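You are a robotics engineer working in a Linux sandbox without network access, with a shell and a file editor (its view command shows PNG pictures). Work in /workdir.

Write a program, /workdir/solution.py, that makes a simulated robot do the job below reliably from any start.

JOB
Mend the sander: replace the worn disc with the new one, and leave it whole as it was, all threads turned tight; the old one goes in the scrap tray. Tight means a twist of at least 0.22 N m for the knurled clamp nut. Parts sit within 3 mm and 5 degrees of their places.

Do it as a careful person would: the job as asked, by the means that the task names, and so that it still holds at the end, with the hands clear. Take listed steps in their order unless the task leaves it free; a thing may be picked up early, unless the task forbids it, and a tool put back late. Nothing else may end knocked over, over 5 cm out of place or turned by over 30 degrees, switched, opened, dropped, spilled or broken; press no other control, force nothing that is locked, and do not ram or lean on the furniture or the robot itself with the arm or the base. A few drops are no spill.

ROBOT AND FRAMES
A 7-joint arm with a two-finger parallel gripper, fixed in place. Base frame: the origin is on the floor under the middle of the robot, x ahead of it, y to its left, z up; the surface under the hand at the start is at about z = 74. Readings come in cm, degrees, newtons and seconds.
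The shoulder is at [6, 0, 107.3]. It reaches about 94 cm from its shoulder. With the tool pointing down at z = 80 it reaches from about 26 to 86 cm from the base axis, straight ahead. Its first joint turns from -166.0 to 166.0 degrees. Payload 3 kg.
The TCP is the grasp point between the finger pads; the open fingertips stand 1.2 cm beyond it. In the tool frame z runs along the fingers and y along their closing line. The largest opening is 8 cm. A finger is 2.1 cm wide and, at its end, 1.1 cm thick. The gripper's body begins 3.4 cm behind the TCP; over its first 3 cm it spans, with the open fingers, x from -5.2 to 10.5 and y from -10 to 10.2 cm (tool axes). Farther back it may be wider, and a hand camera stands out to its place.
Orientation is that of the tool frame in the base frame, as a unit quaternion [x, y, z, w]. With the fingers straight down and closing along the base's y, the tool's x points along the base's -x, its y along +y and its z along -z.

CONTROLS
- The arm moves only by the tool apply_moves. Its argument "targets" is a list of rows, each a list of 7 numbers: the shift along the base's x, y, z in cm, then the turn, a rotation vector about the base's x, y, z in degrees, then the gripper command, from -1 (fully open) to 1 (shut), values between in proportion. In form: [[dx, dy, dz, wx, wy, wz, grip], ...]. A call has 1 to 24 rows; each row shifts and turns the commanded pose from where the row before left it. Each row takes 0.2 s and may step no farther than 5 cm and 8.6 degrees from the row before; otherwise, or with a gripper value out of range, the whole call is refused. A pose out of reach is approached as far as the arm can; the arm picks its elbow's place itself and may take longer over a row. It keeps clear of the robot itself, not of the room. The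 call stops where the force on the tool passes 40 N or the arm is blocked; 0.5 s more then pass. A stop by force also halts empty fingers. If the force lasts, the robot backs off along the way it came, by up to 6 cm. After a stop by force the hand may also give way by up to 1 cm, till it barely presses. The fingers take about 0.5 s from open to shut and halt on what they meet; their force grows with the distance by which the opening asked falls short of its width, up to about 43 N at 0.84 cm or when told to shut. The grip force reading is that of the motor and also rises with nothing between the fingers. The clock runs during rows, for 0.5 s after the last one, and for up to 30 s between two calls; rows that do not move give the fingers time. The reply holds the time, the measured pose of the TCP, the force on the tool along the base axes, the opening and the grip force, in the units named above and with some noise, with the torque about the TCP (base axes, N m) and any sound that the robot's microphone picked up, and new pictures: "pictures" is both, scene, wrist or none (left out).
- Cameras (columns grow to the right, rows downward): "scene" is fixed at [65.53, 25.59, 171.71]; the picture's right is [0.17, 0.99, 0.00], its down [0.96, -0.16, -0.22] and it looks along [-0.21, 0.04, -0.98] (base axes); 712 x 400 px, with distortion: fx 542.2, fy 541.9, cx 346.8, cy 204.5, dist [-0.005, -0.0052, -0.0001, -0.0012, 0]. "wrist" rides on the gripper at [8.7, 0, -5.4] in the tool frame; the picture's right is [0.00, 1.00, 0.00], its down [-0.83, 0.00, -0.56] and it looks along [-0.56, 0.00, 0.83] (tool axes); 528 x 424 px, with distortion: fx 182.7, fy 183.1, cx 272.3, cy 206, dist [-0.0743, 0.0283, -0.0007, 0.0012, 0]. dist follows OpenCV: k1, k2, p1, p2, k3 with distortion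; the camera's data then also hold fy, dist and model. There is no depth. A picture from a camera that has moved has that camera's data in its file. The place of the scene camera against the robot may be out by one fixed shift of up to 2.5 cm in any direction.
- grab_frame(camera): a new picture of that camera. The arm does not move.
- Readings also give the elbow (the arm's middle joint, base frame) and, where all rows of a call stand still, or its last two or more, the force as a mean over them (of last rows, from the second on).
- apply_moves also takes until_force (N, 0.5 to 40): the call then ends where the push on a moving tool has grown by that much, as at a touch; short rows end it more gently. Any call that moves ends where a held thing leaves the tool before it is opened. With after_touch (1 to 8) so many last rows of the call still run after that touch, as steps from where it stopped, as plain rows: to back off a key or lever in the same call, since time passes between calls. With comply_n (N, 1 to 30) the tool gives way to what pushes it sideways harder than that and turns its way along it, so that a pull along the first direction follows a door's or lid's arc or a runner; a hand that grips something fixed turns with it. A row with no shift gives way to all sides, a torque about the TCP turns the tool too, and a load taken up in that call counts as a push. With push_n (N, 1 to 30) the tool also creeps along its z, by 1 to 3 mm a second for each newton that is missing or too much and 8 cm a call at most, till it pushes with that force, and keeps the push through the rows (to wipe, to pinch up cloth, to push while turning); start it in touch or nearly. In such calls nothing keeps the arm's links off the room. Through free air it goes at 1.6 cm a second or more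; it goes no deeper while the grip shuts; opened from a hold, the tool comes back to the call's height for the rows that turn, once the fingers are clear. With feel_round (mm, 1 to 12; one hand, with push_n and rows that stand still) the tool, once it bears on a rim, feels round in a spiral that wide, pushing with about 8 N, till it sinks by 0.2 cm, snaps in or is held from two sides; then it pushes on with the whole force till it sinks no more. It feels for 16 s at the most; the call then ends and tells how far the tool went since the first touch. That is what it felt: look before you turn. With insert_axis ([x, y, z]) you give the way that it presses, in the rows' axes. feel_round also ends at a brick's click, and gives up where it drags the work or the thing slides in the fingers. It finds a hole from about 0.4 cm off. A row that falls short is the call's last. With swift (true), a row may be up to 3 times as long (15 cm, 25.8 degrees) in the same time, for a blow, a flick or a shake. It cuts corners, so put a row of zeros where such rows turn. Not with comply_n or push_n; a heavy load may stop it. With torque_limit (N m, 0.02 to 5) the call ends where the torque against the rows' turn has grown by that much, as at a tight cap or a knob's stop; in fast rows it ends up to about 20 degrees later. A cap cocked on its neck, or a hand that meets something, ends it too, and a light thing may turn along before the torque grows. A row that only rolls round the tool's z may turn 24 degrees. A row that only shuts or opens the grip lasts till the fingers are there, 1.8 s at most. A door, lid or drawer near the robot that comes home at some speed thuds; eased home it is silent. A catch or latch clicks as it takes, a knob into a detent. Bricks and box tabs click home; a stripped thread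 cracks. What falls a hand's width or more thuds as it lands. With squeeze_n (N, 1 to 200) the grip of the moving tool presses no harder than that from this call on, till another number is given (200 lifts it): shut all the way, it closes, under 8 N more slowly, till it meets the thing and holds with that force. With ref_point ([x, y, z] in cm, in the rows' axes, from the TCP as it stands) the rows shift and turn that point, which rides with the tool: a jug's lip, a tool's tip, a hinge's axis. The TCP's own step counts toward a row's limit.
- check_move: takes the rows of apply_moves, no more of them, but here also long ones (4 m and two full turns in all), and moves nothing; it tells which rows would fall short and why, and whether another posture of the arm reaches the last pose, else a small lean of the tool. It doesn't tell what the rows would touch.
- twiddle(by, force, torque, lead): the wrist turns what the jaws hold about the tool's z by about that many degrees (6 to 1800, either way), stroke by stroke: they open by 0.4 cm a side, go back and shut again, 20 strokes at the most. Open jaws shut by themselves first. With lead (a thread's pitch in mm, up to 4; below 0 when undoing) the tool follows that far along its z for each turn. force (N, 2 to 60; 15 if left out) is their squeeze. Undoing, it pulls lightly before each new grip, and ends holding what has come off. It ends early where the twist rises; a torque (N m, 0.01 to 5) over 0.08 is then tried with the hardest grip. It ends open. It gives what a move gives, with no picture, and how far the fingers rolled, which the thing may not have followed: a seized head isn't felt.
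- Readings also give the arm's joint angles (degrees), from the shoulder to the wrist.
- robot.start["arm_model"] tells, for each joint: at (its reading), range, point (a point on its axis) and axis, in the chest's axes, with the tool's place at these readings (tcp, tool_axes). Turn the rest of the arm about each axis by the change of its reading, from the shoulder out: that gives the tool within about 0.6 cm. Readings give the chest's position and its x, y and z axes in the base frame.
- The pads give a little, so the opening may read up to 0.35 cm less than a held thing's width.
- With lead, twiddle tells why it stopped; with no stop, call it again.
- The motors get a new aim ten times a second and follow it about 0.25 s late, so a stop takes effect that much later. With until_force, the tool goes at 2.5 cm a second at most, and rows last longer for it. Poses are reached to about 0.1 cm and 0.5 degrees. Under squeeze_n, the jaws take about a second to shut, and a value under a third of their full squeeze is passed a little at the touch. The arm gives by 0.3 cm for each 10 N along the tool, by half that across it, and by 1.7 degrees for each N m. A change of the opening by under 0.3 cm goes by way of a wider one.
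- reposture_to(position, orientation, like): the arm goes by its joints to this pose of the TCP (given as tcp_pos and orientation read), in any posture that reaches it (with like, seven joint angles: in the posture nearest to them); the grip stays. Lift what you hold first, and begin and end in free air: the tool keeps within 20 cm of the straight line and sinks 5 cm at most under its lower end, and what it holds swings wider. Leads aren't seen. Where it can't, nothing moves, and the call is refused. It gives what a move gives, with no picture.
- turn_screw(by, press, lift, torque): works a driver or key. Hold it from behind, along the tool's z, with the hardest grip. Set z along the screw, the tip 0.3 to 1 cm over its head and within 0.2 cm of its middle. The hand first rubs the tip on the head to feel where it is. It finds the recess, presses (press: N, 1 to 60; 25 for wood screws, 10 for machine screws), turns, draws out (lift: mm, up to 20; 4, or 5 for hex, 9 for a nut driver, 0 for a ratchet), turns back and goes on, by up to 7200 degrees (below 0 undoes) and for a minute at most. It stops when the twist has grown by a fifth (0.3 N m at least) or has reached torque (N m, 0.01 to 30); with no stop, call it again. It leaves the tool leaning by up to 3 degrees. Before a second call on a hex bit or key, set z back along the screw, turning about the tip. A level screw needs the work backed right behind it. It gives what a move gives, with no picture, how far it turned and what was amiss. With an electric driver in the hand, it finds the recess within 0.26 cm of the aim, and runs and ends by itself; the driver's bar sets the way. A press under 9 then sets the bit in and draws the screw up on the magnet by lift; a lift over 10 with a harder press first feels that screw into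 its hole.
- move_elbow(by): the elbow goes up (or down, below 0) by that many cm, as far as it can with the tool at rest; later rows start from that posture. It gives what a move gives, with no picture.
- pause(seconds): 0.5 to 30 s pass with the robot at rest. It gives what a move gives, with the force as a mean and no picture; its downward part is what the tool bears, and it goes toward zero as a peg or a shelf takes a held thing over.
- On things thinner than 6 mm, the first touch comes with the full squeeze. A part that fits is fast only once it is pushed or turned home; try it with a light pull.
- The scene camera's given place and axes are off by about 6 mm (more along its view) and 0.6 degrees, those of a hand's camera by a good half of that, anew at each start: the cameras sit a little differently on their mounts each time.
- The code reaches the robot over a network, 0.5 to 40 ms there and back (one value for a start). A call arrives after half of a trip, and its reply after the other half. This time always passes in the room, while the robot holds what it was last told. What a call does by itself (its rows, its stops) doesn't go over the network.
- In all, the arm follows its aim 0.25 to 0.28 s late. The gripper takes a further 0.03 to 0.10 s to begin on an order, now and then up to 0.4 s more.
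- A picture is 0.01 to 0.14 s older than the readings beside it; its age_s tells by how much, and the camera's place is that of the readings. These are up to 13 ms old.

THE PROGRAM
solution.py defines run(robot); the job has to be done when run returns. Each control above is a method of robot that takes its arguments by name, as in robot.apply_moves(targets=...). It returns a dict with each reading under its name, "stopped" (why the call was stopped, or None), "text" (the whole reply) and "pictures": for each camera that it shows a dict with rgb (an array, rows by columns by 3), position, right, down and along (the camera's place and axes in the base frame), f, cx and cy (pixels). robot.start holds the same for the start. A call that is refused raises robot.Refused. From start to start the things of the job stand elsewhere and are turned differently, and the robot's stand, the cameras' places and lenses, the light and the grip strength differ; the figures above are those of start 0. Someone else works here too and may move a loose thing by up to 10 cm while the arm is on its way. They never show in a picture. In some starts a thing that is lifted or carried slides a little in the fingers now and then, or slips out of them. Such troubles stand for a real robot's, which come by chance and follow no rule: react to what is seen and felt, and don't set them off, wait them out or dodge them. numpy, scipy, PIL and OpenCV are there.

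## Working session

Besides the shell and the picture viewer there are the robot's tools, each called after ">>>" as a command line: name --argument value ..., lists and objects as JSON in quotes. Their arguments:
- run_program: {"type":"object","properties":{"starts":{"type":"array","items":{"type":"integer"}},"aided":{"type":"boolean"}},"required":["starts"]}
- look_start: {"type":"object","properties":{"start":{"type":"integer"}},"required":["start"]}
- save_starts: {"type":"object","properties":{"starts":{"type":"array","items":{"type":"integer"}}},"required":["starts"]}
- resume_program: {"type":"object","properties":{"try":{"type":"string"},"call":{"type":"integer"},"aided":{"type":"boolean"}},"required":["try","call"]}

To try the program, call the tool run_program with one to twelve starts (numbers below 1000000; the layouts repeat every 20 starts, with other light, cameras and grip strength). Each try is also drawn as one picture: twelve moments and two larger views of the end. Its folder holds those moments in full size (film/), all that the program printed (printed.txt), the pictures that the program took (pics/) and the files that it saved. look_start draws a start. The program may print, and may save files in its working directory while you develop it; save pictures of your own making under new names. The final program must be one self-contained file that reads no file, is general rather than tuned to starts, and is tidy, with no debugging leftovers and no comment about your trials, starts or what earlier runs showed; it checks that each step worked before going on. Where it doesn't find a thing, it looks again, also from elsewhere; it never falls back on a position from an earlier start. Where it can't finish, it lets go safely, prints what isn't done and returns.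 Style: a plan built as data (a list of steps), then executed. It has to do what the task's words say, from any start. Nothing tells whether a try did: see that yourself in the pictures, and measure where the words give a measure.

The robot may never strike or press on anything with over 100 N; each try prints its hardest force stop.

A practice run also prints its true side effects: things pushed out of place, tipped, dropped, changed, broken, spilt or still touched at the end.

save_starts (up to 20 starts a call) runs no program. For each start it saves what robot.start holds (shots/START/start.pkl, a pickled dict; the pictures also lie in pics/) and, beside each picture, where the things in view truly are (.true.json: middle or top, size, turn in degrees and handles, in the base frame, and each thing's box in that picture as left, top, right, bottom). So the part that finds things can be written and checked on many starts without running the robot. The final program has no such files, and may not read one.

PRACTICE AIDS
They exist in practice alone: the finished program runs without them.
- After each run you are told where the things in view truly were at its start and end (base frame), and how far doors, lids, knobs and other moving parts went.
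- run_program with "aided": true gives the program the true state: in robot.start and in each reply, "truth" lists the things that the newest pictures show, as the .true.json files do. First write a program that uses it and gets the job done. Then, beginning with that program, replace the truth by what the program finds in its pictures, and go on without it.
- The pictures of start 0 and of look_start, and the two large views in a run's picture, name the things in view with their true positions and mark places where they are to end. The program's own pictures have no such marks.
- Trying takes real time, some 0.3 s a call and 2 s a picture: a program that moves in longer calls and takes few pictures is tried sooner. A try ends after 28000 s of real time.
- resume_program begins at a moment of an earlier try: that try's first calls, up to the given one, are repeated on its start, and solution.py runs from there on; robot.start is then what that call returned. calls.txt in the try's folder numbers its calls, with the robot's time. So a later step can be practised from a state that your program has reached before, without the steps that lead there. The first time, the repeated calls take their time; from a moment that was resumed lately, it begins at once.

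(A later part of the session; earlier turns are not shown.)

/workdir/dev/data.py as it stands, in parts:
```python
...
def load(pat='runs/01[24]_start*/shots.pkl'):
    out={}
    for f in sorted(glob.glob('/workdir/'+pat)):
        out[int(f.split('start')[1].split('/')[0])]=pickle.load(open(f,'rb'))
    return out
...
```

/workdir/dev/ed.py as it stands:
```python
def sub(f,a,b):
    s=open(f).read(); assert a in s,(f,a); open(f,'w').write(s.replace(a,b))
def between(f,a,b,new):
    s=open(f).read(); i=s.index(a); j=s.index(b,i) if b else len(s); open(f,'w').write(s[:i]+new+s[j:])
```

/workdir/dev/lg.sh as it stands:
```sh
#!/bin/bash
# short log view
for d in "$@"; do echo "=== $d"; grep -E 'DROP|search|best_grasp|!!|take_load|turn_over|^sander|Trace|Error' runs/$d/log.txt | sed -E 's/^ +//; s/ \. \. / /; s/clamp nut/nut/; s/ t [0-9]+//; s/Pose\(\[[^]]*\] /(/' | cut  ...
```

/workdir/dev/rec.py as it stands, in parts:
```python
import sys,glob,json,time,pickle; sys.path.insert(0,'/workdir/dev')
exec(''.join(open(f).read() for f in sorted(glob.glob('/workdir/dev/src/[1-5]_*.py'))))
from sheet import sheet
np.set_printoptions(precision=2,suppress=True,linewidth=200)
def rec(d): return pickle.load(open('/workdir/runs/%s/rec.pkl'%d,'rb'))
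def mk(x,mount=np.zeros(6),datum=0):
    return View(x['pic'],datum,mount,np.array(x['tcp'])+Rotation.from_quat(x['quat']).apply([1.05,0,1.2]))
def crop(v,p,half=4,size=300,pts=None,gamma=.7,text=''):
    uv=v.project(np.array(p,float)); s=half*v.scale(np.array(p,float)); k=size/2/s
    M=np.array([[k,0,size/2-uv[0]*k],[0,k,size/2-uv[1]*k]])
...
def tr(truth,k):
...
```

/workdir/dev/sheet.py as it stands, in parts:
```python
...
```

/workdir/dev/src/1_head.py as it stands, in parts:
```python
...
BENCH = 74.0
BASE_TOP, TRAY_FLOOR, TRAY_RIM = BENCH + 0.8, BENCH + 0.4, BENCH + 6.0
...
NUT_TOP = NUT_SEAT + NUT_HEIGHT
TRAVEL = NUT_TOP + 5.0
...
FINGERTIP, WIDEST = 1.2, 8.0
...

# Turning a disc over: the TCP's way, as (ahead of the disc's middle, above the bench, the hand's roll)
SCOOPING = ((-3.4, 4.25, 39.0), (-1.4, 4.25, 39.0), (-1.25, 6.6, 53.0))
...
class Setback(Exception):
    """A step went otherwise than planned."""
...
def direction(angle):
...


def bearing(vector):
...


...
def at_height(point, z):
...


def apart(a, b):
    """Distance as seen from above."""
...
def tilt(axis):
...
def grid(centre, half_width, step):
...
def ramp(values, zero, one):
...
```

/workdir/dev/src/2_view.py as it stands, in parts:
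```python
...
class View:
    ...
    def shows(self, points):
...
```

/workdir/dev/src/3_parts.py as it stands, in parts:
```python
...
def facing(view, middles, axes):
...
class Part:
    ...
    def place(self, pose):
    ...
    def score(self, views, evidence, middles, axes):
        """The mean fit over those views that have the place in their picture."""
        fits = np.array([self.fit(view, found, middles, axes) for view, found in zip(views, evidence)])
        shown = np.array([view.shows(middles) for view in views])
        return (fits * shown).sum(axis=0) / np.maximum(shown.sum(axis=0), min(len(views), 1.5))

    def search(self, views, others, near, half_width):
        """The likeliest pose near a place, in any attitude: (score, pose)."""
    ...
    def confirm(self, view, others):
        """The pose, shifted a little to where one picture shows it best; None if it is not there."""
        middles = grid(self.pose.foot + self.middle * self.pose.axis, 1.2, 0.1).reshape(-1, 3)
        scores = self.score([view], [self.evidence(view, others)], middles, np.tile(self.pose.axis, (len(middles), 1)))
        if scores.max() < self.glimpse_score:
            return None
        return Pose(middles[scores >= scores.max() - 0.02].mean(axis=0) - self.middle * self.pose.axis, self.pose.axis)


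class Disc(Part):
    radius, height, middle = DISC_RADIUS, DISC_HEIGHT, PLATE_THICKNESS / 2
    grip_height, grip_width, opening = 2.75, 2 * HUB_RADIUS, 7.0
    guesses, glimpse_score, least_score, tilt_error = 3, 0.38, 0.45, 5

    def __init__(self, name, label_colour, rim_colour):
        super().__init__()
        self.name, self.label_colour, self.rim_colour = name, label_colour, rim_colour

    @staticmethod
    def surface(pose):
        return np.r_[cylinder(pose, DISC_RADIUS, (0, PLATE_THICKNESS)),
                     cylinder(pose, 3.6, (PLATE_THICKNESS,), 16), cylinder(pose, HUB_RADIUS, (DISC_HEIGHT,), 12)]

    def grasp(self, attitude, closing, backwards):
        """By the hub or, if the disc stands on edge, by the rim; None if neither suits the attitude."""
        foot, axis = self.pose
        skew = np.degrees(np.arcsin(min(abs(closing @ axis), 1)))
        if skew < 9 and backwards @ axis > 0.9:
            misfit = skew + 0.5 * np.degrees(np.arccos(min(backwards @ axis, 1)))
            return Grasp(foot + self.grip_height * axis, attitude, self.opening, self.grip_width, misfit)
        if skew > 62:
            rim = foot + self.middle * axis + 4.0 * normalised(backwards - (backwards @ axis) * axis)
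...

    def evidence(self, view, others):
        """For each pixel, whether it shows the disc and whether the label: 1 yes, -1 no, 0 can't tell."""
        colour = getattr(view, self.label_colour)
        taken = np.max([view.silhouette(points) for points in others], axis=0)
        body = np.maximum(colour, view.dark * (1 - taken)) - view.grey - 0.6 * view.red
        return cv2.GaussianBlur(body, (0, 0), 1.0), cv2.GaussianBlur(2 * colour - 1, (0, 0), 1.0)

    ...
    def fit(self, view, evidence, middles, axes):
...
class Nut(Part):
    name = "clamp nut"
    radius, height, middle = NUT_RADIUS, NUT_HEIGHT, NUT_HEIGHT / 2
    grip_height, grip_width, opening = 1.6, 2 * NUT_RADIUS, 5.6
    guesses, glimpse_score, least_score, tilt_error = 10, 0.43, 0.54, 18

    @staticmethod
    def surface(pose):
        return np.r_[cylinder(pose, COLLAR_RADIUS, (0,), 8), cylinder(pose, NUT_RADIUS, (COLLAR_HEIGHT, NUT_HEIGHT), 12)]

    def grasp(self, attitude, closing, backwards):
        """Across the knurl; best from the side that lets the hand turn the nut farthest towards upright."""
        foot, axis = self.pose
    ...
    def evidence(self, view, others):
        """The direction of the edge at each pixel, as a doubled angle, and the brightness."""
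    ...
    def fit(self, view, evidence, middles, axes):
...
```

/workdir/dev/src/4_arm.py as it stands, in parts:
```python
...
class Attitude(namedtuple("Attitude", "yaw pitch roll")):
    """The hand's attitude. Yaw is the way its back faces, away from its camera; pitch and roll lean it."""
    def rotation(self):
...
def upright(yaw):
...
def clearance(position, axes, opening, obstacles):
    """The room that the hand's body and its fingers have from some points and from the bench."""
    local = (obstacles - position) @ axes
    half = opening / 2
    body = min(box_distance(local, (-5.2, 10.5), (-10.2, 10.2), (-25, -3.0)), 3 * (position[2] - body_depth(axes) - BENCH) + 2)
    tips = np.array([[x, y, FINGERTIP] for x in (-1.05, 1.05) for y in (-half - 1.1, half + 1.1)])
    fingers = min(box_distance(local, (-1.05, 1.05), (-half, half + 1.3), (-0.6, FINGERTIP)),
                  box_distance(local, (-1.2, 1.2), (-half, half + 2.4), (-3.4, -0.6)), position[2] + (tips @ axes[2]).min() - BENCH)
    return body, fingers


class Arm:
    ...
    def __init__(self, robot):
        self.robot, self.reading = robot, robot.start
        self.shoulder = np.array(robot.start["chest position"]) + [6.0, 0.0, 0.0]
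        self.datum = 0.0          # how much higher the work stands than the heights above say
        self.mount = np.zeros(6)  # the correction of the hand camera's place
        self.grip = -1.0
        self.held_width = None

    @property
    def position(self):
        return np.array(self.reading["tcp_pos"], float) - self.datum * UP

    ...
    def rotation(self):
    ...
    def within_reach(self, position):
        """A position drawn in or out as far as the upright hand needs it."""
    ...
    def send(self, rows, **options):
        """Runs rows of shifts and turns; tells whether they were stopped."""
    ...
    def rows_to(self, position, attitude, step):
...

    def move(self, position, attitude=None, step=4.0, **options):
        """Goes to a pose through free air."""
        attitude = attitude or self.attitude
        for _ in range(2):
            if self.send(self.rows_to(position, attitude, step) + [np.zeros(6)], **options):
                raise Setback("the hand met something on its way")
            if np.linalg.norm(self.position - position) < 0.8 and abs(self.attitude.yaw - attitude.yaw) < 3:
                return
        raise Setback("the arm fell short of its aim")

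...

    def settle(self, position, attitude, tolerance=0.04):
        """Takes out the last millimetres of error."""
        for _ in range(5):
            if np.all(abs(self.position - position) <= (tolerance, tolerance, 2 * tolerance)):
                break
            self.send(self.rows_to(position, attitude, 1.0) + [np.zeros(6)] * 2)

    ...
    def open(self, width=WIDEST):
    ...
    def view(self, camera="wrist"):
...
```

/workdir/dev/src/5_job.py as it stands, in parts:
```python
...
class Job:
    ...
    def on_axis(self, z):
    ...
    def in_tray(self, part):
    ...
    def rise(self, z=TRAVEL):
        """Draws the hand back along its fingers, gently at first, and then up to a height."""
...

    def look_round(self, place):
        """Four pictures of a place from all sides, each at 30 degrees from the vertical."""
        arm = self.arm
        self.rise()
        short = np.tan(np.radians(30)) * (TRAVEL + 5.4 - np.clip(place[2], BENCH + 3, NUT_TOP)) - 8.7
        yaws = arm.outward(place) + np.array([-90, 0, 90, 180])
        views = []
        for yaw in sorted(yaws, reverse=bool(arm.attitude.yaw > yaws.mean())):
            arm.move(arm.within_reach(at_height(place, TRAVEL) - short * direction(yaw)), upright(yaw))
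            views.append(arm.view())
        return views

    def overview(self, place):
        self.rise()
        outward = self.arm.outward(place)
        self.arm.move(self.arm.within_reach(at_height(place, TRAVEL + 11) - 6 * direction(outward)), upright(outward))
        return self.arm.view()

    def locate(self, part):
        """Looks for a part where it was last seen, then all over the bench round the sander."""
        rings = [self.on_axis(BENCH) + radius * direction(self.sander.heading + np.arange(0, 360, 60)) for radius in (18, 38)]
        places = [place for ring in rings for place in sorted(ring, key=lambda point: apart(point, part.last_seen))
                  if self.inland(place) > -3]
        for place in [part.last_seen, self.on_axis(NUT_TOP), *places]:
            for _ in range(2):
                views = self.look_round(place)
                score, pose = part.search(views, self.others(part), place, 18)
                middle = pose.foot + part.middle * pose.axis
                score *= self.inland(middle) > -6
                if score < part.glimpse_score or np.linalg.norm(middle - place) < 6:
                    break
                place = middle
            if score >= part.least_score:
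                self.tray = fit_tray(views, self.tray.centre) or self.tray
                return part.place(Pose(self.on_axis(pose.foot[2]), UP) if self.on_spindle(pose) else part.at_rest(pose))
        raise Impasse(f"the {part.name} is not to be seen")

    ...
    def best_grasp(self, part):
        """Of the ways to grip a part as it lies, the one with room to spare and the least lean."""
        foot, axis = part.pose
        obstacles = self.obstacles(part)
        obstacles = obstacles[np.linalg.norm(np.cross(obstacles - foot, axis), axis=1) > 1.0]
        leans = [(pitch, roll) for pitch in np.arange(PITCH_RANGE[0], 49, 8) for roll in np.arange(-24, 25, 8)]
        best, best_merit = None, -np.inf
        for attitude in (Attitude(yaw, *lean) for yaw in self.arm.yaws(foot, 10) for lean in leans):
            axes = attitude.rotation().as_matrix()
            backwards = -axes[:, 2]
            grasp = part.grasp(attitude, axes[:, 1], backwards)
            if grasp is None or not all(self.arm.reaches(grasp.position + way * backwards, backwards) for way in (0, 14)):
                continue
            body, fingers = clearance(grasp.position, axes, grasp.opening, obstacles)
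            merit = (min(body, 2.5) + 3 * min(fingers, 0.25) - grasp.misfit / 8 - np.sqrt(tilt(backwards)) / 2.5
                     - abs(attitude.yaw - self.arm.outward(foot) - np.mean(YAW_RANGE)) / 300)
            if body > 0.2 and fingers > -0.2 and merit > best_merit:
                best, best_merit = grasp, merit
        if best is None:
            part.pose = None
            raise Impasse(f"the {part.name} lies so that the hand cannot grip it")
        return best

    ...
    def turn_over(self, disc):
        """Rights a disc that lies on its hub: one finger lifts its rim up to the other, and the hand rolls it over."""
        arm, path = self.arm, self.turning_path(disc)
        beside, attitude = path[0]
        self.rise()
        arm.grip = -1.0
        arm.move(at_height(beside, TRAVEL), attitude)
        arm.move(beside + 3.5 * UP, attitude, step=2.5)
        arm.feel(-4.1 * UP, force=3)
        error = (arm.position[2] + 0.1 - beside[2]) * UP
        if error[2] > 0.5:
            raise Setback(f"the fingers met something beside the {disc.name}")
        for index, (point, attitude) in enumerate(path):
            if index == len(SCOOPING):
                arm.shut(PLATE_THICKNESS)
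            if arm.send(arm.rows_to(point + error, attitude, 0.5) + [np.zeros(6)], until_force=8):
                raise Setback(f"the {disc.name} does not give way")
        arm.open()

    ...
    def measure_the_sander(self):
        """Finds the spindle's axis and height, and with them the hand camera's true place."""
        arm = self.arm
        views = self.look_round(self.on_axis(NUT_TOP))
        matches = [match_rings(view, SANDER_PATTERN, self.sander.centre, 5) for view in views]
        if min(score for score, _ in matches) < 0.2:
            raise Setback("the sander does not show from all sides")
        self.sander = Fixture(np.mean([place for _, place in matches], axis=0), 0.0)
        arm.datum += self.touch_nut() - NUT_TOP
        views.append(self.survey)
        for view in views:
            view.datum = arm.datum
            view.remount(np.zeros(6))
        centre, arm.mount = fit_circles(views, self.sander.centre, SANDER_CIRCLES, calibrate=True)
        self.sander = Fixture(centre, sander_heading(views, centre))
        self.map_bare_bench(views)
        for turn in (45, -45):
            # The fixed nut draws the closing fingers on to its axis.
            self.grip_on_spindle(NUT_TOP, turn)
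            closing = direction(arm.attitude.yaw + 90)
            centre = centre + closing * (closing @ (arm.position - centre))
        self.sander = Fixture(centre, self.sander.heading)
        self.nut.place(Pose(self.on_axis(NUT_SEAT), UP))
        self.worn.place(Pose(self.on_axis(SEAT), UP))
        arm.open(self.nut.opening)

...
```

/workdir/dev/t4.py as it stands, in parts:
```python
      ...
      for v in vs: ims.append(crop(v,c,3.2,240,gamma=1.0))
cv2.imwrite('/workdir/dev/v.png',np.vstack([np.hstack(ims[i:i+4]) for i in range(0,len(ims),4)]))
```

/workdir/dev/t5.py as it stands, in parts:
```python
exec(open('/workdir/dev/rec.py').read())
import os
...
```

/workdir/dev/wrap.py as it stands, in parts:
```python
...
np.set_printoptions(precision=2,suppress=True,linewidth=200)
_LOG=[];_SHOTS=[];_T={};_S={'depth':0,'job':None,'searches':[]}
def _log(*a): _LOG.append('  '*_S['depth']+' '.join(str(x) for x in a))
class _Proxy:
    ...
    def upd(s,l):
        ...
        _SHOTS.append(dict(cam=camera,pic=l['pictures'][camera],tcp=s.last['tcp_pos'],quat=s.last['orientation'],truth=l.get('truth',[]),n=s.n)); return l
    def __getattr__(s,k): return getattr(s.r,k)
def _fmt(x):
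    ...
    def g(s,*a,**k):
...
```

```bash
cd /workdir; rm dev/nuts.pkl; cat > dev/t6.py <<'EOF'
exec(open('/workdir/dev/rec.py').read())
import os
ims=[]
for d in sorted(glob.glob('/workdir/runs/038_*')):
    R=rec(os.path.basename(d))
    last=None
    for s in R['searches']:
        if s['part']!='set' or s['tag']=='ring': continue
        c,t=tr(s['truth'],'knur')
        if t!=90 or (last is not None and apart(c,last)<.2): continue
        last=c
        vs=[mk(R['shots'][i],s['mount'],s['datum']) for i in s['shots']]
        n=Nut(); ev=[n.evidence(v,s['others']) for v in vs]
        az=np.arange(0,360,6.); mids=grid(at_height(c,75.65),.2,.1).reshape(-1,3)
        M=np.repeat(mids,len(az),0); A=np.tile(direction(az),(len(mids),1))
        sc=n.score(vs,ev,M,A); b=sc.argmax()
        f=[(round(float(facing(v,M[b:b+1],A[b:b+1])[0]),2),round(float(n.fit(v,e,M[b:b+1],A[b:b+1])[0]),2),g[1]) for v,e,g in zip(vs,ev,s['geo'])]
        print(d[-7:],c,M[b],bearing(A[b]).round(),sc[b].round(2),'30:',np.mean([x[1] for x in f if x[2]==30]).round(2),'43:',np.mean([x[1] for x in f if x[2]==43]).round(2))
        print('   ',' '.join('%.2f:%.2f'%x[:2] for x in sorted(f)))
        ims.append(np.hstack([crop(v,c,2.8,110,gamma=1.0) for v in vs]))
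cv2.imwrite('/workdir/dev/v.png',np.vstack(ims))
EOF
python dev/t6.py
```

```text
start41 [29.5 57.8 75.6] [29.4  57.8  75.65] 150.0 0.49 30: 0.46 43: 0.52
    -0.68:0.65 -0.54:0.63 -0.51:0.69 -0.45:0.61 -0.40:0.60 -0.35:0.48 -0.11:0.14 -0.10:0.16 -0.00:0.26 0.03:0.34 0.25:0.43 0.37:0.57 0.44:0.59 0.63:0.71
start42 [34.5 62.7 75.7] [34.6  62.7  75.65] -12.0 0.43 30: 0.4 43: 0.47
    -0.66:0.65 -0.57:0.54 -0.49:0.45 -0.42:0.46 -0.15:0.10 -0.12:0.07 0.07:0.34 0.10:0.28 0.25:0.33 0.35:0.46 0.37:0.52 0.46:0.65 0.53:0.66 0.64:0.59
start44 [54.4 56.8 75.6] [54.4  56.9  75.65] 162.0 0.53 30: 0.51 43: 0.55
    -0.59:0.61 -0.54:0.80 -0.42:0.72 -0.41:0.62 -0.23:0.30 -0.16:0.24 -0.13:0.24 -0.13:0.29 0.22:0.41 0.28:0.35 0.47:0.63 0.47:0.71 0.63:0.70 0.63:0.82
start45 [28.9 50.4 75.6] [29.   50.3  75.65] 126.0 0.49 30: 0.45 43: 0.52
    -0.66:0.81 -0.61:0.78 -0.50:0.73 -0.46:0.71 -0.36:0.40 -0.28:0.44 -0.23:0.30 -0.20:0.30 0.07:0.29 0.14:0.30 0.17:0.31 0.27:0.38 0.37:0.40 0.54:0.66
start49 [21.3 54.9 75.6] [21.3  54.8  75.65] 12.0 0.61 30: 0.6 43: 0.62
    -0.62:0.78 -0.56:0.79 -0.43:0.78 -0.40:0.72 -0.30:0.51 -0.20:0.38 0.17:0.34 0.22:0.38 0.23:0.45 0.31:0.53 0.44:0.80 0.47:0.73 0.60:0.71 0.64:0.64
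start49 [21.9 52.7 75.6] [22.   52.7  75.65] 18.0 0.65 30: 0.62 43: 0.68
    -0.67:0.86 -0.57:0.81 -0.50:0.78 -0.43:0.71 -0.41:0.70 -0.30:0.56 0.04:0.36 0.09:0.35 0.21:0.40 0.33:0.60 0.35:0.72 0.42:0.81 0.52:0.76 0.62:0.68
start54 [49.3 60.8 75.6] [49.3  60.7  75.65] 162.0 0.5 30: 0.48 43: 0.51
    -0.62:0.52 -0.56:0.76 -0.45:0.71 -0.43:0.71 -0.29:0.36 -0.21:0.27 -0.16:0.23 -0.14:0.25 0.14:0.21 0.20:0.26 0.41:0.52 0.45:0.71 0.58:0.71 0.63:0.73
```

View /workdir/dev/v.png

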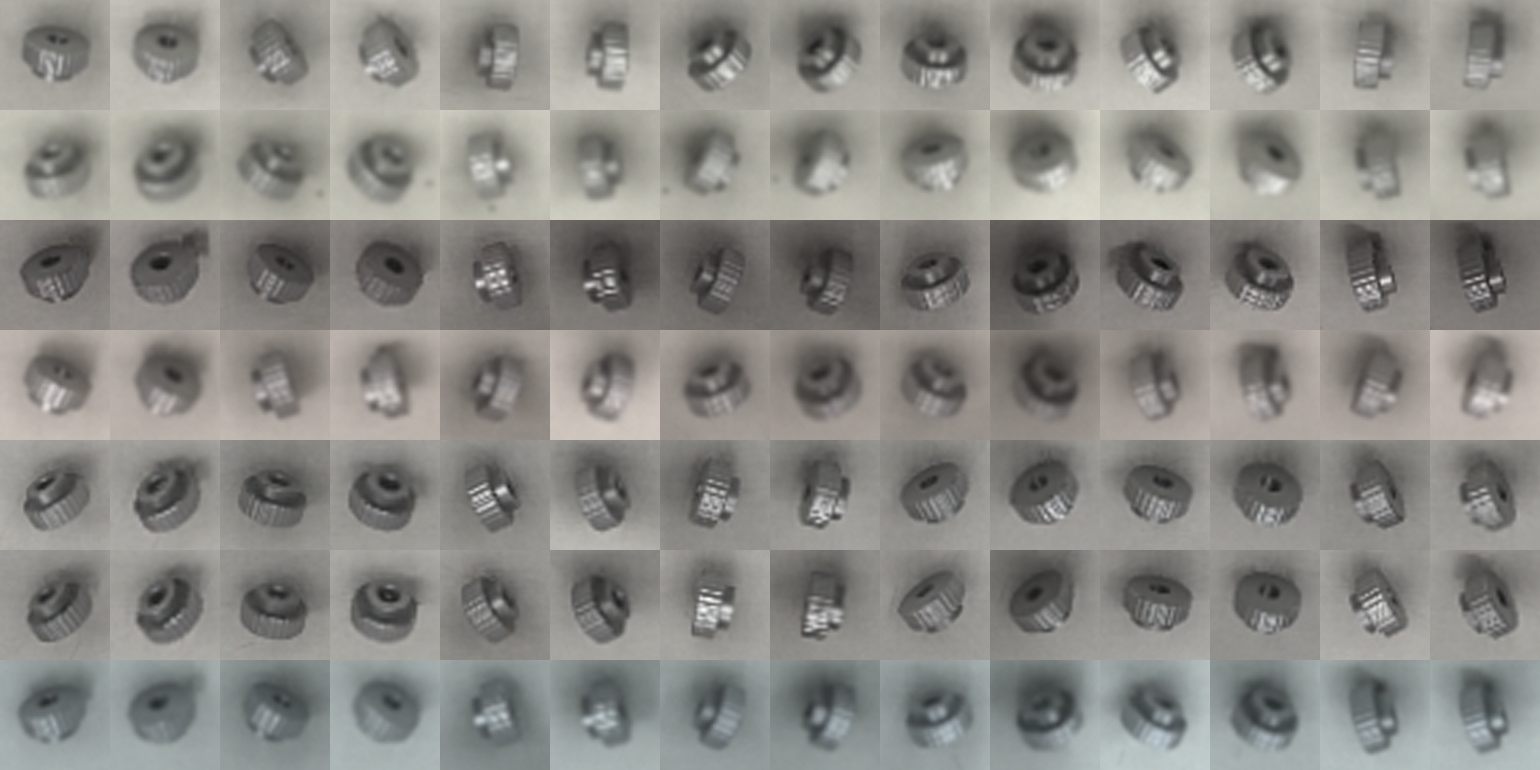

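```bash
cd /workdir/dev/src; cp -r ../src ../src_bak_038; python - <<'EOF'
exec(open('../ed.py').read())
sub('3_parts.py','''        """The mean fit over those views that have the place in their picture."""
        fits = np.array([self.fit(view, found, middles, axes) for view, found in zip(views, evidence)])
        shown = np.array([view.shows(middles) for view in views])
        return (fits * shown).sum(axis=0) / np.maximum(shown.sum(axis=0), min(len(views), 1.5))
''','''        """The mean fit over the views, each counted by how much it can tell."""
        fits = np.array([self.fit(view, found, middles, axes) for view, found in zip(views, evidence)])
        weights = np.array([view.shows(middles) * self.legibility(facing(view, middles, axes)) for view in views])
        return (fits * weights).sum(axis=0) / np.maximum(weights.sum(axis=0), 0.4 * len(views))

    @staticmethod
    def legibility(turned):
        """How much a picture tells of the part, given how far its top is turned towards the camera."""
        return 1.0
''')
sub('3_parts.py','''    def evidence(self, view, others):
        """The direction of the edge''','''    @staticmethod
    def legibility(turned):
        return 0.1 + 0.9 * ramp(abs(turned), 0.2, 0.45)

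    def evidence(self, view, others):
        """The direction of the edge''')
EOF
cd /workdir; cat > dev/t7.py <<'EOF'
exec(open('/workdir/dev/rec.py').read())
import os
from multiprocessing import Pool
SETS={'4@30':lambda r,e:r%90==0 and e==30,'4@43':lambda r,e:r%90==0 and e==43,'7@43':lambda r,e:e==43,'7alt':lambda r,e:(e==30)==(r%90==0)}
def cands(n,views,others,near,hw=18):
    out=[]; rf=n.refine
    def g(*a):
        r=rf(*a); out.append(r); return r
    n.refine=g; n.search(views,others,near,hw); del n.refine
    return out
def work(d):
    R=rec(os.path.basename(d)); L=[]; last=None
    for s in R['searches']:
        if s['part']!='set': continue
        c,t=tr(s['truth'],'knur')
        if s['tag']!='ring':
            if last is not None and apart(c,last)<.2: continue
            last=c
        vs=[mk(R['shots'][i],s['mount'],s['datum']) for i in s['shots']]
        line='%s %-7s off %4.1f tilt %3d |'%(d[-2:],s['tag'],apart(c,s['near']),t)
        for k in sys.argv[1:]:
            n=Nut(); t0=time.time(); r=cands(n,[v for v,g in zip(vs,s['geo']) if SETS[k](*g)],s['others'],s['near'])
            mid=lambda p:p.foot+.9*p.axis
            pos=[x for x in r if np.linalg.norm(mid(x[1])-c)<2.5]; neg=[x for x in r if np.linalg.norm(mid(x[1])-c)>=2.5]
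            p=max(pos,key=lambda x:x[0]) if pos else None; q=max(neg,key=lambda x:x[0])
            line+=(' %.2f e%.1f t%3.0f'%(p[0],np.linalg.norm(mid(p[1])-c),tilt(p[1].axis)) if p else ' '*15)+' neg %.2f z%.0f d%2.0f |'%(q[0],mid(q[1])[2],apart(mid(q[1]),s['sander'][0]))
        L.append(line)
    return L
if __name__=='__main__':
    with Pool(2) as P:
        for L in P.imap(work,sorted(glob.glob('/workdir/runs/038_*'))): print('\n'.join(L),flush=True)
EOF
time OMP_NUM_THREADS=1 python dev/t7.py 4@30 4@43 7@43 7alt
```

```text
41 centred off  1.3 tilt   0 | 0.78 e0.3 t  7 neg 0.47 z78 d29 | 0.79 e0.1 t  0 neg 0.53 z80 d33 | 0.79 e0.1 t  2 neg 0.43 z75 d 9 | 0.78 e0.2 t  1 neg 0.40 z76 d 8 |
41 ring    off 18.9 tilt   0 | 0.68 e0.2 t  4 neg 0.47 z79 d23 | 0.62 e0.2 t  2 neg 0.50 z77 d25 | 0.67 e0.2 t  2 neg 0.32 z76 d 8 | 0.72 e0.2 t  3 neg 0.34 z76 d 8 |
41 after   off  0.0 tilt   0 | 0.78 e0.2 t  6 neg 0.50 z80 d11 | 0.76 e0.2 t  3 neg 0.57 z80 d13 | 0.77 e0.2 t  3 neg 0.36 z82 d 8 | 0.77 e0.1 t  2 neg 0.36 z76 d 8 |
41 centred off  1.6 tilt  90 | 0.63 e0.1 t 93 neg 0.45 z78 d24 | 0.66 e0.1 t 91 neg 0.48 z79 d21 | 0.66 e0.1 t 97 neg 0.38 z76 d 8 | 0.66 e0.1 t 94 neg 0.38 z75 d 9 |
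42 centred off  1.0 tilt  90 | 0.58 e0.2 t 90 neg 0.51 z79 d22 | 0.61 e0.2 t 91 neg 0.54 z81 d29 | 0.60 e0.1 t 91 neg 0.35 z76 d 8 | 0.59 e0.2 t 91 neg 0.38 z75 d 9 |
42 ring    off 25.1 tilt  90 |                neg 0.42 z77 d 9 |                neg 0.43 z77 d 8 |                neg 0.35 z78 d 7 |                neg 0.34 z79 d10 |
44 centred off  1.0 tilt  90 | 0.70 e0.1 t 95 neg 0.46 z79 d24 | 0.64 e0.2 t 90 neg 0.51 z76 d 8 | 0.69 e0.2 t 91 neg 0.38 z75 d 9 | 0.72 e0.2 t 91 neg 0.35 z75 d 9 |
44 ring    off 27.7 tilt  90 |                neg 0.40 z76 d 9 |                neg 0.43 z77 d 9 |                neg 0.32 z76 d 8 |                neg 0.35 z76 d 8 |
45 centred off  1.0 tilt   0 | 0.77 e0.1 t  5 neg 0.50 z79 d24 | 0.75 e0.2 t  2 neg 0.53 z81 d19 | 0.75 e0.2 t  2 neg 0.35 z76 d 8 | 0.76 e0.1 t  1 neg 0.39 z76 d 8 |
45 ring    off 22.3 tilt   0 |                neg 0.40 z86 d 0 |                neg 0.42 z79 d 9 |                neg 0.35 z76 d 8 |                neg 0.33 z76 d 7 |
45 after   off  0.0 tilt   0 | 0.78 e0.1 t  5 neg 0.46 z80 d27 | 0.75 e0.2 t  3 neg 0.55 z80 d24 | 0.74 e0.2 t  1 neg 0.36 z80 d27 | 0.76 e0.1 t  2 neg 0.34 z84 d33 |
45 centred off  1.6 tilt  90 | 0.63 e0.2 t100 neg 0.42 z83 d25 | 0.66 e0.1 t 91 neg 0.52 z80 d22 | 0.65 e0.1 t 92 neg 0.38 z76 d 8 | 0.63 e0.2 t100 neg 0.42 z76 d 8 |
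46 centred off  1.4 tilt   0 | 0.78 e0.2 t  9 neg 0.42 z77 d 9 | 0.78 e0.2 t  3 neg 0.54 z81 d29 | 0.77 e0.1 t  1 neg 0.33 z75 d 8 | 0.76 e0.1 t  3 neg 0.38 z76 d 8 |
46 ring    off 34.8 tilt   0 |                neg 0.39 z75 d 9 |                neg 0.45 z78 d11 |                neg 0.34 z76 d 9 |                neg 0.31 z76 d 7 |
46 after   off  0.0 tilt   0 | 0.83 e0.1 t  5 neg 0.51 z81 d15 | 0.80 e0.1 t  6 neg 0.50 z81 d20 | 0.77 e0.1 t  4 neg 0.32 z76 d 9 | 0.79 e0.2 t  1 neg 0.33 z76 d 9 |
46 centred off  1.6 tilt   0 | 0.80 e0.2 t  4 neg 0.49 z79 d24 | 0.77 e0.1 t  1 neg 0.56 z81 d19 | 0.77 e0.1 t  2 neg 0.35 z76 d 8 | 0.79 e0.1 t  3 neg 0.39 z76 d 8 |
Still running in the background as job /tmp/bash_jobs.1000/3a6939a6acd4 (pid 7170).
```

```bash
tail -n +17 /tmp/bash_jobs.1000/3a6939a6acd4/stdout; cat /tmp/bash_jobs.1000/3a6939a6acd4/stderr
```

```text
49 centred off  1.3 tilt  90 | 0.73 e0.1 t 91 neg 0.44 z76 d 8 | 0.69 e0.1 t 90 neg 0.50 z80 d24 | 0.70 e0.1 t 93 neg 0.35 z76 d 8 | 0.72 e0.1 t 92 neg 0.36 z76 d 8 |
49 ring    off 17.1 tilt  90 | 0.45 e1.7 t115 neg 0.46 z77 d 9 | 0.49 e1.0 t 95 neg 0.41 z76 d 8 | 0.47 e0.9 t 95 neg 0.33 z76 d 8 | 0.42 e1.0 t124 neg 0.33 z76 d 8 |
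49 after   off  0.0 tilt   0 | 0.80 e0.2 t  6 neg 0.47 z79 d27 | 0.81 e0.1 t  0 neg 0.53 z80 d32 | 0.80 e0.1 t  0 neg 0.43 z75 d 9 | 0.80 e0.1 t  2 neg 0.39 z76 d 8 |
49 centred off  1.2 tilt  90 | 0.70 e0.1 t 95 neg 0.46 z76 d 8 | 0.74 e0.1 t 91 neg 0.53 z80 d31 | 0.75 e0.1 t 91 neg 0.39 z75 d 9 | 0.71 e0.1 t 90 neg 0.36 z76 d 8 |
54 centred off  0.9 tilt  90 | 0.70 e0.1 t 92 neg 0.44 z78 d21 | 0.62 e0.1 t 92 neg 0.53 z81 d24 | 0.64 e0.1 t 92 neg 0.30 z76 d 9 | 0.69 e0.1 t 91 neg 0.34 z80 d21 |
54 ring    off 28.5 tilt  90 |                neg 0.44 z83 d 9 |                neg 0.42 z76 d 8 |                neg 0.37 z76 d 8 |                neg 0.31 z76 d 7 |
58 centred off  1.5 tilt   0 | 0.84 e0.1 t  5 neg 0.40 z84 d21 | 0.77 e0.2 t  2 neg 0.56 z81 d15 | 0.78 e0.2 t  2 neg 0.37 z83 d15 | 0.81 e0.2 t  0 neg 0.42 z75 d 8 |
58 ring    off 21.5 tilt   0 | 0.82 e0.2 t  2 neg 0.47 z86 d 6 | 0.77 e0.2 t  2 neg 0.51 z80 d16 | 0.79 e0.2 t  3 neg 0.36 z77 d16 | 0.82 e0.2 t  2 neg 0.35 z76 d 8 |
58 after   off  0.0 tilt   0 | 0.84 e0.1 t  3 neg 0.47 z76 d 8 | 0.79 e0.1 t  0 neg 0.54 z80 d14 | 0.79 e0.1 t  1 neg 0.35 z75 d 8 | 0.81 e0.1 t  2 neg 0.40 z76 d 8 |

real	13m52.759s
user	25m44.493s
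sys	0m2.497s
```

```bash
cd /workdir/dev/src; python - <<'EOF'
exec(open('../ed.py').read())
sub('3_parts.py','10, 0.43, 0.54, 18','10, 0.40, 0.50, 18')
sub('3_parts.py','''        middles = grid(self.pose.foot + self.middle * self.pose.axis, 1.2, 0.1).reshape(-1, 3)
''','''        if self.legibility(facing(view, self.last_seen, self.pose.axis)) < 0.9:
            return self.pose
        middles = grid(self.last_seen, 1.2, 0.1).reshape(-1, 3)
''')
sub('3_parts.py','''"""The pose, shifted a little to where one picture shows it best; None if it is not there."""''','''"""The pose, shifted a little to where one picture shows it best; None if that shows it to be gone."""''')
sub('4_arm.py','(-25, -3.0))','(-25, -3.4))')
between('4_arm.py','    def move(self','    def settle','''    def approach(self, position, attitude, step=4.0):
        """Goes towards a pose through free air, as far as the arm can; tells whether it got there."""
        for _ in range(2):
            if self.send(self.rows_to(position, attitude, step) + [np.zeros(6)]):
                raise Setback("the hand met something on its way")
            if np.linalg.norm(self.position - position) < 0.8 and abs(self.attitude.yaw - attitude.yaw) < 3:
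                return True
        self.cramped = True
        return False

    def move(self, position, attitude, step=4.0):
        if not self.approach(position, attitude, step):
            raise Setback("the arm fell short of its aim")

    def unwind(self):
        """Brings the raised arm back to its usual posture if its joints have strayed from that."""
        _, _, upper_arm, _, forearm, _, _ = self.reading["joint angles"]
        if self.cramped or abs(upper_arm) > 55 or abs(forearm) > 100:
            outward = float(self.outward(self.position))
            high = at_height(self.shoulder + 45 * direction(outward), TRAVEL + 19)
            self.approach(high, upright(self.attitude.yaw))
            self.cramped = False
            self.reading = self.robot.reposture_to(
                position=high.tolist(), orientation=upright(outward + 45).rotation().as_quat().tolist(),
                like=[outward, -10, 0, 125, 0, 60, -45])

''')
sub('4_arm.py','''        self.held_width = None

    @property
    def position''','''        self.held_width = None
        self.cramped = False      # whether a move has fallen short since the arm was last unwound

    @property
    def position''')
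between('5_job.py','    def look_round','    def overview','''    def stand_clear(self):
        self.rise()
        self.arm.unwind()

    def look_round(self, place, step):
        """Pictures of a place from all sides, so many degrees apart and each at 30 degrees from the vertical."""
        arm = self.arm
        short = np.tan(np.radians(30)) * (TRAVEL + 5.4 - np.clip(place[2], BENCH + 3, NUT_TOP)) - 8.7
        yaws = arm.outward(place) + np.arange(-90, 181, step)
        views = []
        for yaw in sorted(yaws, reverse=bool(arm.attitude.yaw > yaws.mean())):
            self.stand_clear()
            arm.approach(arm.within_reach(at_height(place, TRAVEL) - short * direction(yaw)), upright(yaw))
            views.append(arm.view())
        return views

''')
sub('5_job.py','''    def overview(self, place):
        self.rise()
''','''    def overview(self, place):
        self.stand_clear()
''')
sub('5_job.py','views = self.look_round(place)','views = self.look_round(place, step=45)')
sub('5_job.py','views = self.look_round(self.on_axis(NUT_TOP))','views = self.look_round(self.on_axis(NUT_TOP), step=90)')
sub('5_job.py','''        beside, attitude = path[0]
        self.rise()
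''','''        beside, attitude = path[0]
        self.stand_clear()
''')
sub('5_job.py','''        self.rise()
        arm.grip = 1 - 2 * grasp.opening / WIDEST
''','''        self.stand_clear()
        arm.grip = 1 - 2 * grasp.opening / WIDEST
''')
sub('5_job.py','''            self.rise()
            arm.unwind()
''','''            self.stand_clear()
''')
sub('5_job.py','''        best, best_merit = None, -np.inf
        for attitude in (Attitude(yaw, *lean)''','''        lowest = TRAY_RIM - 3.1 if self.in_tray(part) else BENCH  # keeps the hand's body above the rim
        best, best_merit = None, -np.inf
        for attitude in (Attitude(yaw, *lean)''')
sub('5_job.py','''            body, fingers = clearance(grasp.position, axes, grasp.opening, obstacles)
''','''            grasp.position[2] = max(grasp.position[2], lowest)
            body, fingers = clearance(grasp.position, axes, grasp.opening, obstacles)
''')
EOF
grep -n "arm.move([^,]*)$\|\.move(.*options" *.py; cd /workdir; sed -i "s/^SETS={/SETS={'7@30':lambda r,e:e==30,/" dev/t7.py; OMP_NUM_THREADS=1 python dev/t7.py 7@30; python - <<'EOF'
import pickle,glob
s=pickle.load(open(sorted(glob.glob('/workdir/shots/*/start.pkl'))[0],'rb')); print(s['arm_model'])
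EOF
```

```text
41 centred off  1.3 tilt   0 | 0.78 e0.1 t  6 neg 0.41 z75 d 8 |
41 ring    off 18.9 tilt   0 | 0.71 e0.1 t  2 neg 0.44 z76 d 8 |
41 after   off  0.0 tilt   0 | 0.77 e0.1 t  8 neg 0.35 z76 d 8 |
41 centred off  1.6 tilt  90 | 0.65 e0.1 t 98 neg 0.44 z75 d 9 |
42 centred off  1.0 tilt  90 | 0.54 e0.1 t 90 neg 0.36 z75 d 9 |
42 ring    off 25.1 tilt  90 |                neg 0.38 z77 d 9 |
44 centred off  1.0 tilt  90 | 0.68 e0.1 t 94 neg 0.40 z75 d 9 |
44 ring    off 27.7 tilt  90 |                neg 0.36 z76 d 8 |
45 centred off  1.0 tilt   0 | 0.79 e0.1 t  3 neg 0.43 z75 d 9 |
45 ring    off 22.3 tilt   0 |                neg 0.35 z76 d 8 |
45 after   off  0.0 tilt   0 | 0.80 e0.1 t  2 neg 0.47 z75 d 9 |
45 centred off  1.6 tilt  90 | 0.61 e0.2 t 96 neg 0.41 z75 d 9 |
46 centred off  1.4 tilt   0 | 0.79 e0.1 t  6 neg 0.38 z76 d 8 |
46 ring    off 34.8 tilt   0 |                neg 0.33 z76 d 8 |
46 after   off  0.0 tilt   0 | 0.81 e0.1 t  5 neg 0.34 z76 d 9 |
46 centred off  1.6 tilt   0 | 0.81 e0.1 t  2 neg 0.44 z76 d 8 |
49 centred off  1.3 tilt  90 | 0.74 e0.1 t 92 neg 0.43 z75 d 9 |
49 ring    off 17.1 tilt  90 | 0.48 e0.2 t 91 neg 0.40 z77 d26 |
49 after   off  0.0 tilt   0 | 0.80 e0.1 t  3 neg 0.43 z76 d 8 |
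49 centred off  1.2 tilt  90 | 0.72 e0.1 t 90 neg 0.42 z76 d 8 |
54 centred off  0.9 tilt  90 | 0.67 e0.1 t 92 neg 0.35 z77 d 9 |
54 ring    off 28.5 tilt  90 |                neg 0.34 z76 d 8 |
58 centred off  1.5 tilt   0 | 0.84 e0.1 t  6 neg 0.39 z75 d 9 |
58 ring    off 21.5 tilt   0 | 0.82 e0.2 t  2 neg 0.40 z80 d15 |
58 after   off  0.0 tilt   0 | 0.83 e0.1 t  6 neg 0.43 z76 d 8 |
{'at': [54.98, -22.66, 0.28, 129.58, 0.11, 73.09, 55.2], 'range': [[-164.0, 164.0], [-99.0, 99.0], [-164.0, 164.0], [6.0, 174.0], [-164.0, 164.0], [-33.0, 179.0], [-209.0, 119.0]], 'point': [[6.0, 0.0, 0.0], [6.0, 0.0, 0.0], [-0.99, -9.97, 29.16], [3.35, -3.71, 32.34], [25.67, 28.43, 29.06], [25.67, 28.43, 29.06], [30.69, 35.66, 18.36]], 'axis': [[0.0, 0.0, 1.0], [-0.8189, 0.5739, 0.0], [-0.2211, -0.3156, 0.9228], [-0.8215, 0.5702, -0.0019], [0.546, 0.7856, -0.2909], [-0.8212, 0.5707, 0.0], [0.0, -0.0001, -1.0]], 'slides': [False, False, False, False, False, False, False], 'tcp': [30.69, 35.66, 8.36], 'tool_axes': [[-1.0, 0.0, 0.0], [0.0, 1.0, -0.0001], [0.0, -0.0001, -1.0]]}
```

```bash
cd /workdir/dev/src; python - <<'EOF'
exec(open('../ed.py').read())
between('5_job.py','    def look_round','    def overview','''    def look_round(self, place, standpoints):
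        """Pictures of a place from all sides."""
        arm, views = self.arm, []
        height, outward = TRAVEL + 5.4 - np.clip(place[2], BENCH + 3, NUT_TOP), arm.outward(place)
        for turn, slant in sorted(standpoints, reverse=bool(arm.attitude.yaw > outward + 45)):
            short = (height * np.tan(np.radians(slant)) - 8.7) * direction(outward + turn)
            self.stand_clear()
            arm.approach(arm.within_reach(at_height(place, TRAVEL) - short), upright(outward + turn))
            views.append(arm.view())
        return views

''')
sub('5_job.py','self.look_round(place, step=45)','self.look_round(place, STANDPOINTS)')
sub('5_job.py','self.look_round(self.on_axis(NUT_TOP), step=90)','self.look_round(self.on_axis(NUT_TOP), STANDPOINTS[::2])')
sub('1_head.py','''# Turning a disc over''','''# Looking at a place from all sides: (the hand's yaw from the outward direction, the slant of the line of sight)
STANDPOINTS = ((-90, 30), (-45, 43), (0, 30), (45, 43), (90, 30), (135, 43), (180, 30))

# Turning a disc over''')
sub('4_arm.py','like=[outward, -10, 0, 125, 0, 60, -45]','like=[outward, -18, 0, 129, 0, 68, -45]')
EOF
cd /workdir; python - <<'EOF'
s=open('dev/wrap.py').read()
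s=s.replace("    def __getattr__(s,k)","""    def reposture_to(s,**k):
        a=s.last['joint angles']; l=s.r.reposture_to(**k); s.last=l; s.upd(l); _log('REPOSTURE',a,'->',l['joint angles'],l['stopped'],'t',l['clock']); return l
    def __getattr__(s,k)""")
open('dev/wrap.py','w').write(s)
s=open('dev/lg.sh').read().replace("DROP|","DROP|REPOST|"); open('dev/lg.sh','w').write(s)
EOF
cat > dev/x12.py <<'EOF'
# drops: worn disc over the tray once, nut three times at random moments of its carry
_left={'worn disc':1,'clamp nut':3}
def HOOK(job,place,att):
    n=job.load.part.name
    if n=='worn disc':
        c=job.tray.centre
        if _left.get(n) and apart(place,c)<1:
            _S['px'].drop=lambda q: apart(q,c)<0.6 and q[2]<_random.uniform(84,93); _left[n]-=1
    elif _left.get(n) and job.load.square and apart(place,job.sander.centre)<1:
        p0=job.arm.position; f=_random.uniform(0,.8); D=apart(p0,place)
        _S['px'].drop=lambda q: q[2]>90 and apart(q,p0)>=f*D; _left[n]-=1
EOF
dev/build.sh x12.py
```

```text
1365 ../solution.py
```

>>> run_program --starts '[42,44,54,58,41,49]' --aided true

```text
start 42: the program ran to its end; ended at 1142 s after 648 calls; force stops 0; side effects: head disc worn was dropped, not set down; head nut was dropped, not set down; picture: runs/039_start42/film.png
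truly, at the start (base frame, cm): new disc middle [34.0, 50.3, 75.4], turned -169.0 degrees; knurled clamp nut middle [48.8, 43.1, 87.1], turned -45.0 degrees; worn disc middle [48.8, 43.1, 84.8], turned -45.0 degrees; scrap tray top [62.2, 28.3, 74.4], turned -45.0 degrees
truly, at the end (base frame, cm): new disc middle [48.8, 43.2, 84.8], turned -169.0 degrees; knurled clamp nut middle [48.8, 43.1, 87.1], turned 40.0 degrees; worn disc middle [62.0, 28.4, 75.8], turned -117.0 degrees; scrap tray top [62.2, 28.3, 74.4], turned -45.0 degrees; scrap tray middle [62.2, 28.3, 77.0], turned -45.0 degrees
While trying to put the worn disc into the scrap tray: it slipped out of the fingers.
While trying to screw the clamp nut on: it slipped out of the fingers.
While trying to screw the clamp nut on: it slipped out of the fingers.
While trying to screw the clamp nut on: it slipped out of the fingers.
Done: the new disc is on, the nut is tight and the worn disc is in the scrap tray.

start 44: the program ran to its end; ended at 1266 s after 661 calls; force stops 0; side effects: head nut was dropped, not set down; picture: runs/039_start44/film.png
truly, at the start (base frame, cm): new disc middle [19.0, 46.7, 75.4], turned -130.0 degrees; knurled clamp nut middle [38.2, 39.6, 87.1], turned -45.0 degrees; worn disc middle [38.2, 39.6, 84.8], turned -45.0 degrees; scrap tray top [51.6, 24.7, 74.4], turned -45.0 degrees
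truly, at the end (base frame, cm): new disc middle [38.2, 39.6, 84.8], turned -135.0 degrees; knurled clamp nut middle [38.2, 39.6, 87.1], turned 42.0 degrees; worn disc middle [51.5, 24.5, 75.8], turned -134.0 degrees; scrap tray top [51.6, 24.7, 74.4], turned -45.0 degrees; scrap tray middle [51.6, 24.7, 77.0], turned -45.0 degrees
While trying to put the worn disc into the scrap tray: it slipped out of the fingers.
While trying to fit the new disc: the new disc is not where it was.
While trying to screw the clamp nut on: it slipped out of the fingers.
While trying to screw the clamp nut on: it slipped out of the fingers.
While trying to screw the clamp nut on: it slipped out of the fingers.
Done: the new disc is on, the nut is tight and the worn disc is in the scrap tray.

start 54: the program ran to its end; ended at 1124 s after 576 calls; force stops 0; side effects: head nut was dropped, not set down; picture: runs/039_start54/film.png
truly, at the start (base frame, cm): new disc middle [32.2, 50.6, 75.4], turned 83.0 degrees; knurled clamp nut middle [45.3, 39.6, 87.1], turned -45.0 degrees; worn disc middle [45.3, 39.6, 84.8], turned -45.0 degrees; scrap tray top [58.7, 24.7, 74.4], turned -45.0 degrees
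truly, at the end (base frame, cm): new disc middle [45.3, 39.6, 84.8], turned 83.0 degrees; knurled clamp nut middle [45.3, 39.6, 87.1], turned 86.0 degrees; worn disc middle [58.7, 24.6, 75.8], turned -115.0 degrees; scrap tray top [58.7, 24.8, 74.4], turned -45.0 degrees; scrap tray middle [58.7, 24.8, 77.0], turned -45.0 degrees
While trying to put the worn disc into the scrap tray: it slipped out of the fingers.
While trying to screw the clamp nut on: it slipped out of the fingers.
While trying to screw the clamp nut on: it slipped out of the fingers.
While trying to screw the clamp nut on: it slipped out of the fingers.
Done: the new disc is on, the nut is tight and the worn disc is in the scrap tray.

start 58: the program ran to its end; ended at 557 s after 279 calls; force stops 0; side effects: none; picture: runs/039_start58/film.png
truly, at the start (base frame, cm): new disc middle [48.1, 60.1, 75.4], turned 55.0 degrees; knurled clamp nut middle [55.9, 43.1, 87.1], turned -45.0 degrees; worn disc middle [55.9, 43.1, 84.8], turned -45.0 degrees; scrap tray top [69.3, 28.3, 74.4], turned -45.0 degrees
truly, at the end (base frame, cm): new disc middle [55.8, 43.2, 84.8], turned 55.0 degrees; knurled clamp nut middle [53.1, 54.0, 75.7], turned 133.0 degrees; worn disc middle [69.0, 28.5, 75.8], turned -112.0 degrees; scrap tray top [69.3, 28.3, 74.4], turned -45.0 degrees; scrap tray middle [69.3, 28.3, 77.0], turned -45.0 degrees
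While trying to put the worn disc into the scrap tray: it slipped out of the fingers.
While trying to screw the clamp nut on: it slipped out of the fingers.
While trying to screw the clamp nut on: the clamp nut lies so that the hand cannot grip it.
While trying to screw the clamp nut on: the clamp nut lies so that the hand cannot grip it.
While trying to screw the clamp nut on: the clamp nut lies so that the hand cannot grip it.
Not done: screw the clamp nut on; tighten the clamp nut; take the hand away and look the sander over.

start 41: the program ran to its end; ended at 1485 s after 795 calls; force stops 0; side effects: head nut was dropped, not set down; picture: runs/039_start41/film.png
truly, at the start (base frame, cm): new disc middle [52.7, 65.9, 75.4], turned 55.0 degrees; knurled clamp nut middle [52.3, 46.7, 87.1], turned -45.0 degrees; worn disc middle [52.3, 46.7, 84.8], turned -45.0 degrees; scrap tray top [65.8, 31.8, 74.4], turned -45.0 degrees; scrap tray middle [65.8, 31.8, 77.0], turned -45.0 degrees
truly, at the end (base frame, cm): new disc middle [52.4, 46.7, 84.8], turned 52.0 degrees; knurled clamp nut middle [52.3, 46.7, 87.1], turned 93.0 degrees; worn disc middle [65.6, 31.6, 75.8], turned -121.0 degrees; scrap tray top [65.6, 31.9, 74.4], turned -45.0 degrees; scrap tray middle [65.6, 31.9, 77.0], turned -45.0 degrees
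While trying to put the worn disc into the scrap tray: it slipped out of the fingers.
While trying to fit the new disc: it slipped out of the fingers.
While trying to screw the clamp nut on: it slipped out of the fingers.
While trying to screw the clamp nut on: it slipped out of the fingers.
While trying to screw the clamp nut on: it slipped out of the fingers.
While trying to screw the clamp nut on: it slipped out of the fingers.
Done: the new disc is on, the nut is tight and the worn disc is in the scrap tray.

start 49: the program ran to its end; ended at 1172 s after 585 calls; force stops 0; side effects: head nut was dropped, not set down; picture: runs/039_start49/film.png
truly, at the start (base frame, cm): new disc middle [38.8, 53.9, 75.4], turned 169.0 degrees; knurled clamp nut middle [45.2, 39.6, 87.1], turned -45.0 degrees; worn disc middle [45.2, 39.6, 84.8], turned -45.0 degrees; scrap tray top [58.7, 24.8, 74.4], turned -45.0 degrees; scrap tray middle [58.7, 24.8, 77.0], turned -45.0 degrees
truly, at the end (base frame, cm): new disc middle [45.2, 39.6, 84.8], turned 173.0 degrees; knurled clamp nut middle [45.2, 39.6, 87.1], turned 135.0 degrees; worn disc middle [58.5, 24.6, 75.8], turned -117.0 degrees; scrap tray top [58.7, 24.8, 74.4], turned -45.0 degrees; scrap tray middle [58.7, 24.8, 77.0], turned -45.0 degrees
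While trying to put the worn disc into the scrap tray: it slipped out of the fingers.
While trying to screw the clamp nut on: it slipped out of the fingers.
While trying to screw the clamp nut on: it slipped out of the fingers.
While trying to screw the clamp nut on: it slipped out of the fingers.
While trying to screw the clamp nut on: the arm fell short of its aim.
While freeing the hand: the arm fell short of its aim.
While trying to screw the clamp nut on: the arm fell short of its aim.
While freeing the hand: the arm fell short of its aim.
While trying to screw the clamp nut on: the arm fell short of its aim.
While freeing the hand: the arm fell short of its aim.
While trying to screw the clamp nut on: the arm fell short of its aim.
While freeing the hand: the arm fell short of its aim.
While trying to screw the clamp nut on: the arm fell short of its aim.
While freeing the hand: the arm fell short of its aim.
While trying to screw the clamp nut on: the arm fell short of its aim.
While freeing the hand: the arm fell short of its aim.
While trying to screw the clamp nut on: the arm fell short of its aim.
Done: the new disc is on, the nut is tight and the worn disc is in the scrap tray.
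```

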